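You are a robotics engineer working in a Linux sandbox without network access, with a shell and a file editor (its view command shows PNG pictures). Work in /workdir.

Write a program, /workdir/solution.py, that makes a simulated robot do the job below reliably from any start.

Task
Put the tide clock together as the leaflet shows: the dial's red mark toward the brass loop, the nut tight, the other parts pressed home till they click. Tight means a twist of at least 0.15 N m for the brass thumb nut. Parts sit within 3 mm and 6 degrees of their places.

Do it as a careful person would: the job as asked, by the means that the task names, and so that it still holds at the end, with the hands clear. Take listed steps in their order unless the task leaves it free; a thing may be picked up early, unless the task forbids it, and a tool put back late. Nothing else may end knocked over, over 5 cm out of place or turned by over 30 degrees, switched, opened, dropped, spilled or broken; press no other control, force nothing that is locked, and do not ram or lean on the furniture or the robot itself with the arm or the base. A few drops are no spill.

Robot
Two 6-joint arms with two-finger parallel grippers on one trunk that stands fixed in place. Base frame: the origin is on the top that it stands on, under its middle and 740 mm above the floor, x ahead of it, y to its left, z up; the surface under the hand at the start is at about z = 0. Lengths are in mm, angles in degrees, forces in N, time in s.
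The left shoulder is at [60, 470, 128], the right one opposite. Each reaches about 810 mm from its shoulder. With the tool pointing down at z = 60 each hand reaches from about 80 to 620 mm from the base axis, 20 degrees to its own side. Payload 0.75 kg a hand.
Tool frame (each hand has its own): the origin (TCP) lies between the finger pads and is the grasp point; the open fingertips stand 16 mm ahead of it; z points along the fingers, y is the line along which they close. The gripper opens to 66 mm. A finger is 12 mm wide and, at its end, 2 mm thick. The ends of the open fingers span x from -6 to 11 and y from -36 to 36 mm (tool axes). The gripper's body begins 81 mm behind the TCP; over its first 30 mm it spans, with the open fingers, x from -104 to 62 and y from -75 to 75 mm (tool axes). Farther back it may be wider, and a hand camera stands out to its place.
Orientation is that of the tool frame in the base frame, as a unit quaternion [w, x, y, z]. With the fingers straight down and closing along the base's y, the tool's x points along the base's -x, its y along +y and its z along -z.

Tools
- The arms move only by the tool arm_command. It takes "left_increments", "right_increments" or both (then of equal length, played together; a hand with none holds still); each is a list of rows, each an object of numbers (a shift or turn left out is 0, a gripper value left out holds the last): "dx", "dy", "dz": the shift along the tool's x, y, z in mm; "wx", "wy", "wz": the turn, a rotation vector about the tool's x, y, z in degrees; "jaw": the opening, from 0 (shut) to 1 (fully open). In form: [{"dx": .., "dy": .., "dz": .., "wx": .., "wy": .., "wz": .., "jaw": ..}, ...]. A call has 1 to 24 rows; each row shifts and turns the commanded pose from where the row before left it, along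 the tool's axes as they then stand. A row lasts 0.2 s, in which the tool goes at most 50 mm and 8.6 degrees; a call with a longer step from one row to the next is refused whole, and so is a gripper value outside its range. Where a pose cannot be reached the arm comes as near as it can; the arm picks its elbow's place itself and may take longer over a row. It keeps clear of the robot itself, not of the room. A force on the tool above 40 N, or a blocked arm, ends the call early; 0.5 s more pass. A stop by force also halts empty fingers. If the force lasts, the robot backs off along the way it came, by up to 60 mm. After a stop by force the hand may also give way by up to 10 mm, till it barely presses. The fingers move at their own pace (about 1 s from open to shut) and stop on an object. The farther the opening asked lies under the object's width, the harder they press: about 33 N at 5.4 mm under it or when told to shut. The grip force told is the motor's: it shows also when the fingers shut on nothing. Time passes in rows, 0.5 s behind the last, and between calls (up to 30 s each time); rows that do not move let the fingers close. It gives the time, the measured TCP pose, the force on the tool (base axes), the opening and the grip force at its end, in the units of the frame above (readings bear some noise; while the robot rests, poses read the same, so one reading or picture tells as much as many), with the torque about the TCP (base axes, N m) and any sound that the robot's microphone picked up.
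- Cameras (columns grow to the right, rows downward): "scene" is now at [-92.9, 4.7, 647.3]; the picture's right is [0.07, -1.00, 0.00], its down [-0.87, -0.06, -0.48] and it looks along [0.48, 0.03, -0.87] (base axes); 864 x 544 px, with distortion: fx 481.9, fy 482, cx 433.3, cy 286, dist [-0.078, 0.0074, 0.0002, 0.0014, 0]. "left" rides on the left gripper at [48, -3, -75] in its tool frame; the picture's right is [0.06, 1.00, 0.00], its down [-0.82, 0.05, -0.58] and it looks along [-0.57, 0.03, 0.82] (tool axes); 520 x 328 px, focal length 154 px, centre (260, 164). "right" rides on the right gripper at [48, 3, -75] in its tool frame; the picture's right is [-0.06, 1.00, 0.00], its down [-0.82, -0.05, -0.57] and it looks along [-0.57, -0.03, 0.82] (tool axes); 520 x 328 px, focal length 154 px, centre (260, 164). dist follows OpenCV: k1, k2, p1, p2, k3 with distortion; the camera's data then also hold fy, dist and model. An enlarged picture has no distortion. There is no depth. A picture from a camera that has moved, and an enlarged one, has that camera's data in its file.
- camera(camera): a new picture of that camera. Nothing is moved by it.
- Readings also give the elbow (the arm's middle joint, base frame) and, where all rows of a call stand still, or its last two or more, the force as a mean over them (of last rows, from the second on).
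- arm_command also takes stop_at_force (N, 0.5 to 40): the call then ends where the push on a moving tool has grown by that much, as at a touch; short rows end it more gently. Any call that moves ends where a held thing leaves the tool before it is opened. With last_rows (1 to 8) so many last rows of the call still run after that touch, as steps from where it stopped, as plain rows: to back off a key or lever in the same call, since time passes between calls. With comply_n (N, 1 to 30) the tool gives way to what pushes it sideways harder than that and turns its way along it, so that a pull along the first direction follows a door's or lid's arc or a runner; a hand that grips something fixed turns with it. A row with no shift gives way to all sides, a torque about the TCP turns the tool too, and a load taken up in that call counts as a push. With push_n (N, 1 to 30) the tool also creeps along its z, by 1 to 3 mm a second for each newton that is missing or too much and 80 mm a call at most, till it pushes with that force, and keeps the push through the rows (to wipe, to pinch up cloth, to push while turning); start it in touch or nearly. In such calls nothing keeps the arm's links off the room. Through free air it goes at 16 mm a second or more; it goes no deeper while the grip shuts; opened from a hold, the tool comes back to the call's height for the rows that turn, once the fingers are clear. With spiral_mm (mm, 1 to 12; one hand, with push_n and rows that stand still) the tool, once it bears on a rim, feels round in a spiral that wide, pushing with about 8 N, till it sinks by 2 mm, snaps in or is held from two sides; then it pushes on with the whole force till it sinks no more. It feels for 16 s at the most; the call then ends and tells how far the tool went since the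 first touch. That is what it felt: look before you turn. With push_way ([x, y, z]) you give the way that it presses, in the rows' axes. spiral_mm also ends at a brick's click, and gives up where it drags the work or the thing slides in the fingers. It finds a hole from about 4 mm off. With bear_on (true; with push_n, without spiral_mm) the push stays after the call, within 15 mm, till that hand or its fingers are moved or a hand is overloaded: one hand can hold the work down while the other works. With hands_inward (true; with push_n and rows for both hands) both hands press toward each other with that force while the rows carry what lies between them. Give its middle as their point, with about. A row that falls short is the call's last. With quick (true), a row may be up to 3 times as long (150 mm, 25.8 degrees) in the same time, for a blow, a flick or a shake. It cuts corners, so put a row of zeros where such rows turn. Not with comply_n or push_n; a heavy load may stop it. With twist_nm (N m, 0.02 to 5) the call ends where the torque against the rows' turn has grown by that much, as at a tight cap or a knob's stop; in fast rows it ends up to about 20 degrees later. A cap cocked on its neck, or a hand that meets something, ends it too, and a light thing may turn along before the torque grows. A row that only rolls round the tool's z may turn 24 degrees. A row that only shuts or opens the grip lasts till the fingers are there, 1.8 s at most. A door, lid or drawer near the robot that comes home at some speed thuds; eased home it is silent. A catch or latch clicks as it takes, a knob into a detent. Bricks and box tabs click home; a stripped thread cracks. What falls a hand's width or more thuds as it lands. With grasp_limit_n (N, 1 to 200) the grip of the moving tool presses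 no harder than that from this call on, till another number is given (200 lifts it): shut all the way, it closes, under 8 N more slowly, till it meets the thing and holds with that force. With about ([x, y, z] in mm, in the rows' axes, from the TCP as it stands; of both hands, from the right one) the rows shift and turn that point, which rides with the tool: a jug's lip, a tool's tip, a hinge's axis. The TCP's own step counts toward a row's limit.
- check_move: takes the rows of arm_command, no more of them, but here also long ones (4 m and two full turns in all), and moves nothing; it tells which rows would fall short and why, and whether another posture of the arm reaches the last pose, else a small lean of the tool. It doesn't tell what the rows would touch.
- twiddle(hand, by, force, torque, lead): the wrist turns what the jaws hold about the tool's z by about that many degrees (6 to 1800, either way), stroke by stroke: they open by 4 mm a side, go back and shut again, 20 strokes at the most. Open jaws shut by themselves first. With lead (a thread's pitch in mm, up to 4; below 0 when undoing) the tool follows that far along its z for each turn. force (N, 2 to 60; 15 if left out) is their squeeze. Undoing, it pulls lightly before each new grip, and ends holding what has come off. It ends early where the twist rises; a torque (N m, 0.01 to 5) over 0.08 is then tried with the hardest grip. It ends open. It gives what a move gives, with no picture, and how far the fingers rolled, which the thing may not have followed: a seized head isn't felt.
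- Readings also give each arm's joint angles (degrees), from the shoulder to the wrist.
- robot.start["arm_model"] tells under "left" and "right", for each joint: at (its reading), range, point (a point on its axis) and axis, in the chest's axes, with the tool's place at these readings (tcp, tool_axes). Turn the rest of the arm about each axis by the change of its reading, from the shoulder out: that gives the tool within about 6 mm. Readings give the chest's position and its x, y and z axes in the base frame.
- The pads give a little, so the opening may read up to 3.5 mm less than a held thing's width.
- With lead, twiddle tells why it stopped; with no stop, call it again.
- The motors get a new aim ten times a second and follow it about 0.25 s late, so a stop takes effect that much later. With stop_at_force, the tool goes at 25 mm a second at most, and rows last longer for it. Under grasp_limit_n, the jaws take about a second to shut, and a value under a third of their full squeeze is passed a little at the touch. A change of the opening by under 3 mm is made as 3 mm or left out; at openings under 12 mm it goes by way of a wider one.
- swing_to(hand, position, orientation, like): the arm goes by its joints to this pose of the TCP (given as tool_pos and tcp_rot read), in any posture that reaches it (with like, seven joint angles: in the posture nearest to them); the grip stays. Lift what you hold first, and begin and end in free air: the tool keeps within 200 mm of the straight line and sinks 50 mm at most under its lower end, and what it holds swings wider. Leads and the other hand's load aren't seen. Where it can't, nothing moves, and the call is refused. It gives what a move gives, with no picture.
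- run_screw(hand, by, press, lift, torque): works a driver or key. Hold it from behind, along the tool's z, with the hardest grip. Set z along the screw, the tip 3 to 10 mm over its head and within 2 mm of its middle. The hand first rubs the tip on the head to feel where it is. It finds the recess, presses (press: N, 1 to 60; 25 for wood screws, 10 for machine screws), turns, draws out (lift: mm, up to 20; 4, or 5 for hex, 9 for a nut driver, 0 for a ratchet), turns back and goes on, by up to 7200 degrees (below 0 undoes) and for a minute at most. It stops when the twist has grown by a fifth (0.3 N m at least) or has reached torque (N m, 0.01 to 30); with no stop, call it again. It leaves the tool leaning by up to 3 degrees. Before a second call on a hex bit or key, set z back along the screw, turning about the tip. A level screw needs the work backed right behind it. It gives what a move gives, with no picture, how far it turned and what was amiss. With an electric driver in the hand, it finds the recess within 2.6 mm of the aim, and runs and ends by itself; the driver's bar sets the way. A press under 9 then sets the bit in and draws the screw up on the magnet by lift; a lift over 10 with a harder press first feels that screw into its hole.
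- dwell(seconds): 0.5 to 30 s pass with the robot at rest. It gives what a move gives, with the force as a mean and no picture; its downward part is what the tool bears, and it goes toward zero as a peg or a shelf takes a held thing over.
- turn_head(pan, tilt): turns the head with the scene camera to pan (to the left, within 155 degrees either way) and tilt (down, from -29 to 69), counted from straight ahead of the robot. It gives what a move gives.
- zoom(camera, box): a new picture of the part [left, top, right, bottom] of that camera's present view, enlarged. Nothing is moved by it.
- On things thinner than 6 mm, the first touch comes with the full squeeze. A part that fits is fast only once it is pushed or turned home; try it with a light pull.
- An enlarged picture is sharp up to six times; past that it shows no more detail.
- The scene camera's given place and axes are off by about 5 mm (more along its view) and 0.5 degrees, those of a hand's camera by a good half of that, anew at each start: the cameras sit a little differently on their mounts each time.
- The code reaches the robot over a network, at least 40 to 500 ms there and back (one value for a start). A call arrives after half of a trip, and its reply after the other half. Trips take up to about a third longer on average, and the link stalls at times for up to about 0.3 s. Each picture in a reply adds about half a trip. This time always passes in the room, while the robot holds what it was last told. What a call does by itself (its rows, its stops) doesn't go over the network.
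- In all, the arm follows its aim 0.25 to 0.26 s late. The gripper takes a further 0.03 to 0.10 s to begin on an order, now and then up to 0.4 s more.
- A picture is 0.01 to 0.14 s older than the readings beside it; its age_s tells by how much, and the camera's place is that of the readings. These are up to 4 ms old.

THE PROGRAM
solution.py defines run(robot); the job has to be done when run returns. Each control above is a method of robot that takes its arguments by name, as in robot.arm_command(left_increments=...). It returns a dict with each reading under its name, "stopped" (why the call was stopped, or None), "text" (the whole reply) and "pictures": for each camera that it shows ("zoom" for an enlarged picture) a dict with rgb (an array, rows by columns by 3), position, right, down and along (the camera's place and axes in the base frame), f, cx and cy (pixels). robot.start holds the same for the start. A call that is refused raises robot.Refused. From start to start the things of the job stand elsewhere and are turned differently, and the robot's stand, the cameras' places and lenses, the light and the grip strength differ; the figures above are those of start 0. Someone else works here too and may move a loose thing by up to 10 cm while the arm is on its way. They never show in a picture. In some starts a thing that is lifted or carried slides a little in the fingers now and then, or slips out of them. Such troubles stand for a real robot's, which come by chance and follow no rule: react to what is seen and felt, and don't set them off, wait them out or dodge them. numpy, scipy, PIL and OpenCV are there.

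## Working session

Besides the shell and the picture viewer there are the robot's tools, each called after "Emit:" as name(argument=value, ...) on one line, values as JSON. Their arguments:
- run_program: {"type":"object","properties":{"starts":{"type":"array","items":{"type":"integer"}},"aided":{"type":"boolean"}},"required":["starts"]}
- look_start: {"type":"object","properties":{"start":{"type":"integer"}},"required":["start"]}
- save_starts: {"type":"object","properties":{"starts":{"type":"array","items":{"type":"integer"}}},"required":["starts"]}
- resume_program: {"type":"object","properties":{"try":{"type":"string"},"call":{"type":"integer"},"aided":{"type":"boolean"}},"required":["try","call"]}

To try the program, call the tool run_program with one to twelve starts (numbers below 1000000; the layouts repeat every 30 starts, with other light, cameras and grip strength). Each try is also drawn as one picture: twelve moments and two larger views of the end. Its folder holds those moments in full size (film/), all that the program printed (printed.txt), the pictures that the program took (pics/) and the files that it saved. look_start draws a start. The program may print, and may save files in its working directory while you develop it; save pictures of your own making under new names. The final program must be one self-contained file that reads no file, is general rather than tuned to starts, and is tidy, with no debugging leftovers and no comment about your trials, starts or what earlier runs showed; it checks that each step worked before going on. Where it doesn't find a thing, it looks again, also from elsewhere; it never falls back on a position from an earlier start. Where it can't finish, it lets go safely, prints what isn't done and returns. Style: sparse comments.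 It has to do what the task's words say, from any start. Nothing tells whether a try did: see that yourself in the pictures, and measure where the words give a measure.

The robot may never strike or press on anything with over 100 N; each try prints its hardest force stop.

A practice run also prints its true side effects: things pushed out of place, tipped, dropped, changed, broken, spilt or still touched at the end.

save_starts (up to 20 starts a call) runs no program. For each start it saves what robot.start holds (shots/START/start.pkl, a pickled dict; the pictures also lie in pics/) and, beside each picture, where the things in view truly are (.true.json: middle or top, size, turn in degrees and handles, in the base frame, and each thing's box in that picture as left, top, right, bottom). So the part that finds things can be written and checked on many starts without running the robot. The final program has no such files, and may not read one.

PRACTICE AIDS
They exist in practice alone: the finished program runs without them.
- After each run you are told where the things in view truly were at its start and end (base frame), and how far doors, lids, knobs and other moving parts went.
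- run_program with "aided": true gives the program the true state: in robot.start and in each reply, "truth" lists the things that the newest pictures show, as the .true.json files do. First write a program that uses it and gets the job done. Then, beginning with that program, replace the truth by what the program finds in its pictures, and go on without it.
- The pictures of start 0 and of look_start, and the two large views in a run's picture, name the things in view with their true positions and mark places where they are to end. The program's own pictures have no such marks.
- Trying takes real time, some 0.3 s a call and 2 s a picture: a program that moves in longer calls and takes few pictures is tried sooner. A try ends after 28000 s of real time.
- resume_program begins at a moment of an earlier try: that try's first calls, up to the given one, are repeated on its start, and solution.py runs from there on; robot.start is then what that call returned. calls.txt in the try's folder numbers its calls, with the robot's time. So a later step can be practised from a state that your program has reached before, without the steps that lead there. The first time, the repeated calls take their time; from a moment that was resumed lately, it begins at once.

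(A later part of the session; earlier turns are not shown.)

```bash
cd /workdir && awk '/===== nut/,/===== hand/' runs/028_start10/printed.txt | cut -c1-190 | sed -n 20,200p
```

```text
    look 65 left case sup 1.00 mark 0.00 n 41 chi 0 [-0.2 0.0 -0.0 | -0.0 0.0 -0.0] at [395.   14.3   0.1] -95.7  TRUE [397.  16.   0.] -96.0 0
    look 66 left dial sup 0.90 mark 1.00 n 119 chi 1 [0.1 -0.1 0.1 | 0.0 0.1 0.1] at [395.9  14.   29. ] -95.9  TRUE [398.  15.  29.] -96.0 0
    look 67 left nut sup 0.88 mark 0.88 n 83 chi 2 [0.1 0.0 0.3 | -0.2 -0.6 0.0] at [394.9  15.3  68.3] 124.0  TRUE [397.  17.  67.] 71.0 1
    held [-0.1 -0.1 -0.2 | 0.7 -0.1 -0.0] w 26.6
    look 68 left case sup 1.00 mark 0.00 n 40 chi 1 [0.0 0.2 0.0 | 0.0 -0.0 0.0] at [395.1  14.5   0.1] -95.6  TRUE [397.  16.   0.] -96.0 0
    look 69 left dial sup 0.90 mark 1.00 n 108 chi 1 [0.1 -0.1 0.0 | 0.0 0.0 0.0] at [396.   14.1  29. ] -95.9  TRUE [398.  15.  29.] -96.0 0
    look 70 left nut sup 0.90 mark 0.90 n 84 chi 1 [0.1 -0.0 0.1 | 0.1 -0.5 -0.0] at [396.   13.1  63.6] 124.4  TRUE [398.  14.  62.] 71.0 1
    held [-0.0 -0.1 -0.1 | 0.4 -0.3 -0.0] w 26.6
      step 234 l [-0.9 -0.8 2.7 | 0.2 0.0 -0.0] z 62.9 F [-1.1  0.2  0.8]
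      step 235 l [0.2 1.5 -0.9 | 0.6 0.4 0.2] z 59.2 F [-1.3  1.3 -0.4]
      step 236 l [-0.1 1.1 -0.8 | 0.5 0.3 0.2] z 59.3 F [-1.1  2.8 -1.2]
      step 237 l [0.5 0.3 -0.6 | 0.3 0.2 0.1] z 59.6 F [ 0.4  0.2 -0.2]
      step 238 l [0.9 -0.9 0.9 | -0.0 0.1 0.1] z 58.0 F [-0.1 -0.2  1.2]
      step 239 l [-1.1 1.7 -2.8 | 1.0 0.7 0.1] z 52.8 F [-3.3  3.6 -0.9]
      step 240 l [0.2 0.1 -0.0 | 0.8 0.3 -0.0] z 51.1 F [-1.6  2.1  0. ]
      step 241 l [0.1 -0.3 2.2 | 0.6 0.3 -0.0] z 50.8 F [-1.2  3.7  2.2]
      step 242 l [-0.3 -0.3 0.8 | 0.7 0.4 -0.0] z 49.1 F [ 0.2 -0.3  8.1]
      step 243 l [-0.3 -0.3 2.5 | 0.7 0.4 -0.0] z 49.1 F [-4.3  5.   5.3]
      step 244 l [-0.3 -0.3 2.5 | 0.7 0.4 -0.0] z 49.1 F [-4.1  4.9  5.9]
  ## screw left call 244 t 267
      step 245 l [-0.3 -0.3 0.5 | 0.7 0.4 0.0] z 49.1 F [-1.3  1.4  7.3] load 4
      roll 246 279 twist 159 tq 0.070 F [-2.1  2.1  4. ] z 63.6 w 26.2
  ## release left nut call 247 t 272
  ## take_nut left call 248 t 274
      roll 249 -329 twist -170 tq -0.049 F [ 3.  -4.5  0.4] z 62.9 w 39.2
      roll 250 4 twist -167 tq 0.030 F [ 2.2 -3.6  1.3] z 61.7 w 39.2
    look 71 left case sup 0.91 mark 0.97 n 56 chi 0 [-0.0 -0.1 -0.0 | 0.0 -0.0 0.0] at [395.2  14.3   0.1] -95.6  TRUE [397.  16.   0.] -96.0 0
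    look 72 left dial sup 0.88 mark 1.00 n 123 chi 1 [-0.1 -0.0 -0.1 | -0.0 -0.1 0.0] at [395.9  14.   28.9] -95.8  TRUE [398.  15.  29.] -96.0 0
    look 73 left nut sup 0.87 mark 0.87 n 102 chi 4 [-0.2 -0.3 -0.5 | -0.1 -0.1 0.0] at [395.2  14.2  47.7] -95.6  TRUE [397.  16.  48.] 159.0 0
      step 253 l [-0.9 -1.3 -5.2 | 0.8 0.9 -0.1] z 54.4 F [ 5.4 -6.4  0.7]
      step 254 l [0.2 0.1 -1.2 | 0.4 0.0 -0.1] z 58.3 F [ 4.6 -6.4  0.6]
      step 255 l [-0.2 -0.3 -0.0 | 0.1 0.1 0.1] z 59.5 F [ 4.8 -6.8 -0.5]
    grasp nut 26.2 [-0.5 1.0 0.1 | 0.5 0.2 0.1]
      roll 257 328 twist 159 tq 0.030 F [-1.5  2.8 -1.6] z 60.6 w 26.2
  ## release left nut call 258 t 287
  ## take_nut left call 259 t 288
      roll 260 -329 twist -169 tq -0.020 F [ 1.2 -1.5 -0.4] z 63.4 w 39.1
      roll 261 4 twist -167 tq 0.080 F [ 0.7 -1.  -0.5] z 63.5 w 39.1
    look 74 left case sup 0.07 mark 0.00 n 58 chi 3 [-1.5 0.5 -0.0 | 0.0 0.0 -0.0] at [393.6  14.7   0. ] -95.6 BAD TRUE [396.  20.   0.] 155.0 0
    look 75 left case sup 0.35 mark 0.00 n 60 chi 1 [-0.9 4.2 0.2 | -0.0 -0.0 -0.0] at [394.2  18.5   0.2] -95.6 BAD TRUE [396.  20.   0.] 155.0 0
    look 76 scene case sup 0.85 mark 0.00 n 48 chi 11 [-0.5 4.3 -0.0 | -0.0 -0.0 -0.0] at [394.5  18.6   0.1] -95.6  TRUE [396.  20.   0.] 155.0 0
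    look 77 left nut sup 0.85 mark 0.85 n 104 chi 4 [-0.3 -0.4 1.0 | -0.1 -0.1 -0.0] at [394.5  18.3  47.6] -95.6  TRUE [397.  20.  47.] -168.0 0
      step 266 l [-0.7 -0.5 -1.6 | 0.5 0.4 0.2] z 57.5 F [ 4.4 -6.6  0.3]
      step 267 l [-1.1 1.4 0.8 | 1.0 0.3 -0.0] z 59.9 F [-1.4  1.5 -1.7]
      step 268 l [0.3 -0.3 0.8 | 0.6 -0.0 -0.0] z 59.9 F [-2.6  4.1 -1.1]
    grasp nut 26.2 [0.2 -0.3 1.2 | 0.5 0.2 -0.0]
      roll 270 328 twist 159 tq 0.080 F [-1.3  0.9  0.3] z 59.5 w 26.1
  ## release left nut call 271 t 302
  ## take_nut left call 272 t 303
      roll 273 -329 twist -170 tq 0.000 F [ 1.3 -0.7  0.4] z 61.0 w 39.1
      roll 274 4 twist -167 tq 0.070 F [-0.3  1.2  0. ] z 61.1 w 39.1
    look 78 left case sup 0.35 mark 0.00 n 57 chi 0 [0.4 0.2 0.0 | 0.0 -0.0 -0.0] at [394.9  18.6   0.1] -95.6 BAD TRUE [398.  19.   0.] 154.0 0
    look 79 left case sup 0.37 mark 0.00 n 57 chi 0 [0.4 0.1 -0.0 | 0.0 -0.0 -0.0] at [394.9  18.6   0.1] -95.6 BAD TRUE [398.  19.   0.] 154.0 0
    look 80 scene case sup 0.88 mark 0.00 n 48 chi 1 [0.5 0.3 -0.0 | 0.0 -0.0 0.0] at [395.   18.7   0.1] -95.6  TRUE [398.  19.   0.] 154.0 0
    look 81 left nut sup 0.87 mark 0.87 n 104 chi 3 [-0.2 -0.4 -0.0 | -0.2 -0.0 -0.0] at [395.1  18.5  46.2] -95.6  TRUE [397.  20.  46.] -136.0 0
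      step 279 l [-1.5 0.5 1.2 | 0.4 1.2 -0.4] z 59.2 F [-3.9  5.4  0.1]
      step 280 l [1.7 -2.0 1.7 | -0.2 0.5 -0.4] z 59.6 F [-4.2  5.1 -0.2]
      step 281 l [1.7 -2.1 2.1 | -0.2 0.5 -0.1] z 60.0 F [ 2.1 -1.4  1.8]
      step 282 l [0.1 1.5 1.9 | 0.9 0.9 0.3] z 59.9 F [-3.   4.5  0.5]
      step 283 l [2.0 -0.9 1.8 | 0.2 0.3 0.3] z 59.7 F [-1.5  2.2  0.2]
      step 284 l [-1.0 0.8 -0.4 | 0.9 0.8 -0.2] z 57.6 F [-0.4 -0.2 -0.3]
      step 285 l [-0.5 -0.9 0.4 | 0.5 0.8 -0.2] z 58.4 F [ 1.1 -1.8  0.3]
      step 286 l [-0.5 -0.2 0.4 | 0.5 0.9 -0.1] z 58.4 F [-1.2  1.2 -0.1]
    grasp nut 26.3 [0.0 0.1 0.3 | 0.7 0.9 -0.1]
      roll 288 328 twist 159 tq 0.071 F [-1.3  1.2 -0.8] z 57.6 w 26.1
  ## release left nut call 289 t 322
  ## take_nut left call 290 t 323
      roll 291 -329 twist -170 tq -0.040 F [ 2.2 -2.5  0.6] z 58.6 w 39.1
      roll 292 4 twist -166 tq 0.040 F [ 1.8 -2.8  0.6] z 57.6 w 39.1
    look 82 left case sup 0.30 mark 0.00 n 54 chi 4 [-1.1 2.2 -0.1 | 0.0 0.0 -0.0] at [394.   20.9  -0.1] -95.6 BAD TRUE [397.  22.   0.] 153.0 0
    look 83 left case sup 0.13 mark 0.00 n 52 chi 3 [0.4 -2.1 -0.2 | 0.0 -0.0 0.0] at [395.4  16.6  -0.2] -95.6 BAD TRUE [397.  22.   0.] 153.0 0
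    look 84 scene case sup 0.83 mark 0.00 n 48 chi 5 [-1.0 2.2 -0.0 | -0.0 -0.0 -0.0] at [394.   20.9   0. ] -95.6  TRUE [397.  22.   0.] 153.0 0
    look 85 left nut sup 0.80 mark 0.80 n 95 chi 4 [0.0 -0.1 -0.4 | -0.2 -0.1 -0.0] at [394.3  20.9  44.7] -95.6  TRUE [396.  22.  45.] -105.0 0
      step 297 l [0.0 -0.7 -3.1 | 0.3 0.5 -0.1] z 53.5 F [ 5.2 -6.   0.2]
      step 298 l [-1.0 0.4 -0.7 | 0.6 0.6 -0.1] z 55.8 F [ 1.6 -3.7 -1. ]
      step 299 l [-0.6 0.2 -0.3 | 0.6 0.5 0.0] z 56.2 F [ 0.8 -0.3 -1.5]
    grasp nut 26.4 [0.0 0.1 -0.2 | 0.5 0.4 0.0]
      roll 301 328 twist 159 tq 0.040 F [ 0.2 -0.8 -0.1] z 56.0 w 26.4
  ## release left nut call 302 t 337
  ## take_nut left call 303 t 338
      roll 304 -329 twist -169 tq -0.030 F [ 1.2 -1.7 -0.2] z 59.3 w 39.4
      roll 305 4 twist -166 tq 0.069 F [ 2.6 -3.7  0.7] z 59.5 w 39.4
    look 86 left case sup 0.33 mark 0.00 n 61 chi 8 [1.7 3.3 -0.0 | 0.0 -0.0 -0.0] at [395.7  24.2   0. ] -95.6 BAD TRUE [398.  25.   0.] 122.0 0
    look 87 left case sup 0.21 mark 0.00 n 58 chi 3 [1.4 8.3 -0.1 | 0.0 0.0 0.0] at [395.4  29.2  -0.1] -95.6 BAD TRUE [398.  25.   0.] 122.0 0
    look 88 scene case sup 0.85 mark 0.00 n 48 chi 10 [1.7 3.4 -0.0 | 0.0 -0.0 -0.0] at [395.7  24.2   0. ] -95.6  TRUE [398.  25.   0.] 122.0 0
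    look 89 left nut sup 0.77 mark 0.77 n 97 chi 1 [-0.1 -0.3 0.3 | -0.1 -0.0 -0.0] at [395.9  24.2  44. ] -95.6  TRUE [398.  25.  43.] -72.0 0
      step 310 l [-1.0 -1.9 1.6 | 0.1 0.2 -0.1] z 57.3 F [ 4.9 -5.6  0.1]
      step 311 l [-1.1 1.2 2.5 | 1.0 0.5 -0.0] z 58.2 F [-4.   4.6 -0.1]
      step 312 l [2.0 -2.1 2.6 | 0.0 -0.2 -0.0] z 58.3 F [-0.5  2.4  0.3]
      step 313 l [-0.4 -0.7 1.4 | 0.5 0.5 -0.0] z 57.1 F [-3.5  2.3 -0.3]
      step 314 l [1.1 -1.1 1.5 | 0.3 0.2 -0.0] z 57.2 F [-0.6  0.1  0.8]
      step 315 l [-0.6 -0.8 -0.2 | 0.4 0.7 -0.0] z 55.5 F [0.  0.4 0.3]
      step 316 l [-0.8 0.7 -0.2 | 0.6 0.8 0.0] z 55.5 F [ 0.   1.  -1.1]
      step 317 l [0.6 -0.1 0.9 | 0.6 0.4 -0.0] z 56.6 F [-1.5  0.8  0.1]
    grasp nut 26.7 [0.5 -0.7 1.2 | 0.5 0.4 -0.0]
      roll 319 328 twist 159 tq 0.051 F [ 1.1 -2.9  0. ] z 55.5 w 26.7
  ## release left nut call 320 t 358
  ## take_nut left call 321 t 359
      roll 322 -329 twist -170 tq -0.060 F [-0.7 -0.5  0.5] z 57.6 w 38.7
      roll 323 4 twist -167 tq 0.010 F [ 2.  -1.4  0.6] z 57.1 w 38.7
    look 90 left case sup 0.35 mark 0.00 n 57 chi 2 [1.6 -0.1 0.1 | -0.0 -0.0 0.0] at [397.4  24.2   0.1] -95.6 BAD TRUE [400.  25.   0.] 120.0 0
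    look 91 left case sup 0.35 mark 0.00 n 57 chi 0 [1.7 -0.2 0.0 | -0.0 0.0 0.0] at [397.4  24.    0.1] -95.6 BAD TRUE [400.  25.   0.] 120.0 0
    look 92 scene case sup 0.92 mark 0.00 n 48 chi 4 [1.8 -0.1 -0.0 | 0.0 -0.0 0.0] at [397.6  24.1   0. ] -95.6  TRUE [400.  25.   0.] 120.0 0
    look 93 left nut sup 0.73 mark 0.73 n 93 chi 3 [0.5 0.1 0.1 | -0.1 -0.1 -0.0] at [398.3  24.4  42.8] -95.7  TRUE [400.  25.  42.] -40.0 0
      step 328 l [-0.9 -1.8 -1.4 | -0.1 0.1 0.2] z 53.2 F [ 2.5 -3.9 -0.7]
      step 329 l [1.5 -0.1 -1.2 | -0.1 -0.1 0.2] z 53.4 F [ 3.3 -5.4 -0.5]
      step 330 l [1.3 0.1 -1.0 | 0.1 -0.0 0.0] z 53.6 F [ 3.8 -6.4  0. ]
      step 331 l [0.7 0.1 -0.7 | 0.1 0.1 0.0] z 53.9 F [ 3.7 -4.3 -0.5]
    grasp nut 26.7 [-0.4 -0.2 -0.6 | 0.1 0.1 0.0]
      roll 333 328 twist 159 tq 0.031 F [-2.   2.4 -0.5] z 54.0 w 26.7
  ## release left nut call 334 t 374
  ## withdraw left nut call 335 t 375
    look 94 left case sup 1.00 mark 0.00 n 59 chi 4 [-1.1 2.5 0.0 | 0.0 0.0 -0.0] at [396.6  26.6   0.1] -95.7  TRUE [398.  27.   0.] -6.0 0
    look 95 left nut sup 0.57 mark 0.57 n 94 chi 1 [-0.1 -0.1 -0.1 | 0.0 -0.0 -0.0] at [396.8  26.3  41.6] -95.7  TRUE [399.  27.  42.] -8.0 0
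  ## locate case call 344 t 388
    look 96 scene case sup 0.68 mark 0.00 n 124 chi 1 [-0.3 0.0 -0.0 | 0.0 -0.0 -0.0] at [396.4  26.2   0. ] -95.7  TRUE [398.  27.   0.] -6.0 0
  ## fasten_nut call 345 t 388
    look 97 left case sup 0.55 mark 0.00 n 94 chi 0 [-0.1 0.1 -0.1 | 0.0 0.0 -0.0] at [396.3  26.3  -0.1] -95.7  TRUE [398.  27.   0.] -6.0 0
    look 98 left dial sup 0.66 mark 0.00 n 149 chi 6 [-0.5 0.5 -0.0 | -0.1 -0.1 0.2] at [396.6  26.4  28.9] -95.7  TRUE [399.  27.  29.] -7.0 0
    look 99 left nut sup 0.61 mark 0.61 n 97 chi 2 [-0.0 -0.2 -0.0 | -0.0 -0.1 0.0] at [396.5  26.3  41.6] -95.4  TRUE [399.  27.  42.] -8.0 0
  ## take_nut left call 350 t 396
      roll 351 -9 twist -170 tq -0.070 F [ 1.9 -2.5 -0.5] z 54.9 w 38.7
      roll 352 4 twist -166 tq 0.050 F [ 1.9 -2.4 -0.1] z 55.1 w 38.7
      roll 353 4 twist -162 tq 0.060 F [ 4.  -6.  -0.8] z 55.0 w 38.7
      roll 354 4 twist -158 tq 0.020 F [ 0.8 -0.4 -0.6] z 55.2 w 38.7
    look 100 left case sup 0.39 mark 0.00 n 59 chi 0 [-0.2 0.1 -0.1 | 0.0 0.0 -0.0] at [396.1  26.4  -0.1] -95.4 BAD TRUE [398.  27.   0.] -6.0 0
    look 101 left case sup 0.39 mark 0.00 n 59 chi 0 [-0.2 0.2 -0.2 | 0.0 0.0 0.0] at [396.1  26.5  -0.1] -95.4 BAD TRUE [398.  27.   0.] -6.0 0
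    look 102 scene case sup 0.91 mark 0.00 n 45 chi 0 [0.0 -0.1 -0.0 | 0.0 -0.0 0.0] at [396.3  26.2   0. ] -95.4  TRUE [398.  27.   0.] -6.0 0
    look 103 left nut sup 0.72 mark 0.72 n 96 chi 2 [-0.2 -0.1 0.1 | -0.1 -0.0 -0.0] at [396.3  26.2  41.7] -95.4  TRUE [399.  27.  42.] -8.0 0
      step 359 l [0.1 0.6 0.2 | 0.3 0.0 -0.0] z 53.6 F [ 3.  -4.5  0.1]
      step 360 l [-0.6 -0.7 0.2 | -0.1 0.2 0.3] z 53.6 F [ 0.4 -0.7  0.8]
      step 361 l [0.9 1.6 0.6 | 0.6 -0.2 0.2] z 54.0 F [-1.1  1.  -0.9]
      step 362 l [-0.7 -0.7 0.6 | 0.1 0.1 0.2] z 54.0 F [-3.   3.7 -1.2]
      step 363 l [0.1 0.1 0.6 | 0.4 -0.1 0.1] z 54.0 F [-0.2  0.4  0. ]
    grasp nut 26.6 [0.3 -0.4 0.6 | 0.2 -0.3 -0.0]
  ## tighten left  call 364 t 407
      roll 366 10 twist -150 tq 0.091 F [-1.2  0.3  3.8] z 54.0 w 26.6
      roll 367 10 twist -141 tq 0.060 F [-1.4  0.5  3.9] z 54.0 w 26.6
      roll 368 10 twist -131 tq 0.080 F [ 0.6 -0.6  4.4] z 53.9 w 26.6
      roll 369 10 twist -120 tq 0.081 F [-0.3  0.8  5. ] z 53.9 w 26.6
      roll 370 10 twist -111 tq 0.040 F [-0.3  0.3  4.1] z 53.9 w 26.6
      roll 371 10 twist -100 tq 0.031 F [-0.7  1.1  3.4] z 53.8 w 26.5
      roll 372 10 twist -91 tq 0.053 F [-0.5  0.4  2.5] z 53.8 w 26.5
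      roll 373 10 twist -80 tq 0.062 F [-0.2  1.4  2.7] z 53.7 w 26.5
      roll 374 10 twist -71 tq 0.043 F [-2.1  3.2  3.2] z 53.7 w 26.5
      roll 375 10 twist -60 tq 0.074 F [-0.9  0.9  2.8] z 53.6 w 26.5
      roll 376 10 twist -50 tq 0.054 F [-0.3  0.9  3.2] z 53.6 w 26.5
      roll 377 10 twist -40 tq 0.085 F [-1.3  0.9  1.9] z 53.5 w 26.5
      roll 378 10 twist -30 tq 0.054 F [0.7 0.1 3.4] z 53.5 w 26.5
      roll 379 10 twist -21 tq 0.073 F [ 1.6 -3.6  7.5] z 53.5 w 26.5
      roll 380 10 twist -11 tq 0.013 F [ 1.4 -2.4  6.3] z 53.3 w 26.5
      roll 381 10 twist -0 tq 0.093 F [0.2 0.8 3.1] z 53.3 w 26.5
      roll 382 10 twist 10 tq 0.082 F [ 1.5 -1.7  4.8] z 53.3 w 26.5
      roll 383 10 twist 19 tq 0.093 F [ 1.4 -3.5  4.9] z 53.2 w 26.5
      roll 384 10 twist 29 tq 0.130 F [ 1.  -2.3  6.6] z 53.2 w 26.5
      roll 385 10 twist 39 tq 0.140 F [-0.9 -2.1  5.2] z 53.0 w 26.2
      roll 386 4 twist 43 tq 0.169 F [ 2.1 -3.9  7. ] z 52.9 w 26.1
      roll 387 4 twist 48 tq 0.090 F [-1.7  1.   0.5] z 52.9 w 26.1
      roll 388 4 twist 51 tq 0.229 F [ 1.3 -2.4  8.6] z 52.8 w 26.1
      roll 389 4 twist 55 tq 0.311 F [-1.6  1.5  3.2] z 52.8 w 26.1
  ## release left nut call 390 t 428
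  ## withdraw left nut call 391 t 429
    look 104 left case sup 0.62 mark 0.00 n 95 chi 1 [-0.7 0.6 0.1 | -0.0 0.0 -0.0] at [395.6  26.8   0.1] -95.4  TRUE [397.  28.   0.] -7.0 0
    look 105 left nut sup 0.64 mark 0.64 n 97 chi 3 [-0.2 0.0 0.0 | 0.1 -0.1 0.1] at [395.7  27.   41.2] -95.4  TRUE [398.  28.  41.] 147.0 0
  ## locate case call 399 t 438
    look 106 scene case sup 0.65 mark 0.00 n 124 chi 0 [-0.1 0.0 0.0 | -0.0 -0.0 -0.0] at [395.5  26.7   0. ] -95.4  TRUE [397.  28.   0.] -7.0 0
  DONE nut miss [0.14 0.03 0.1  0.  ] call 400 t 438 real 432
===== hand
```

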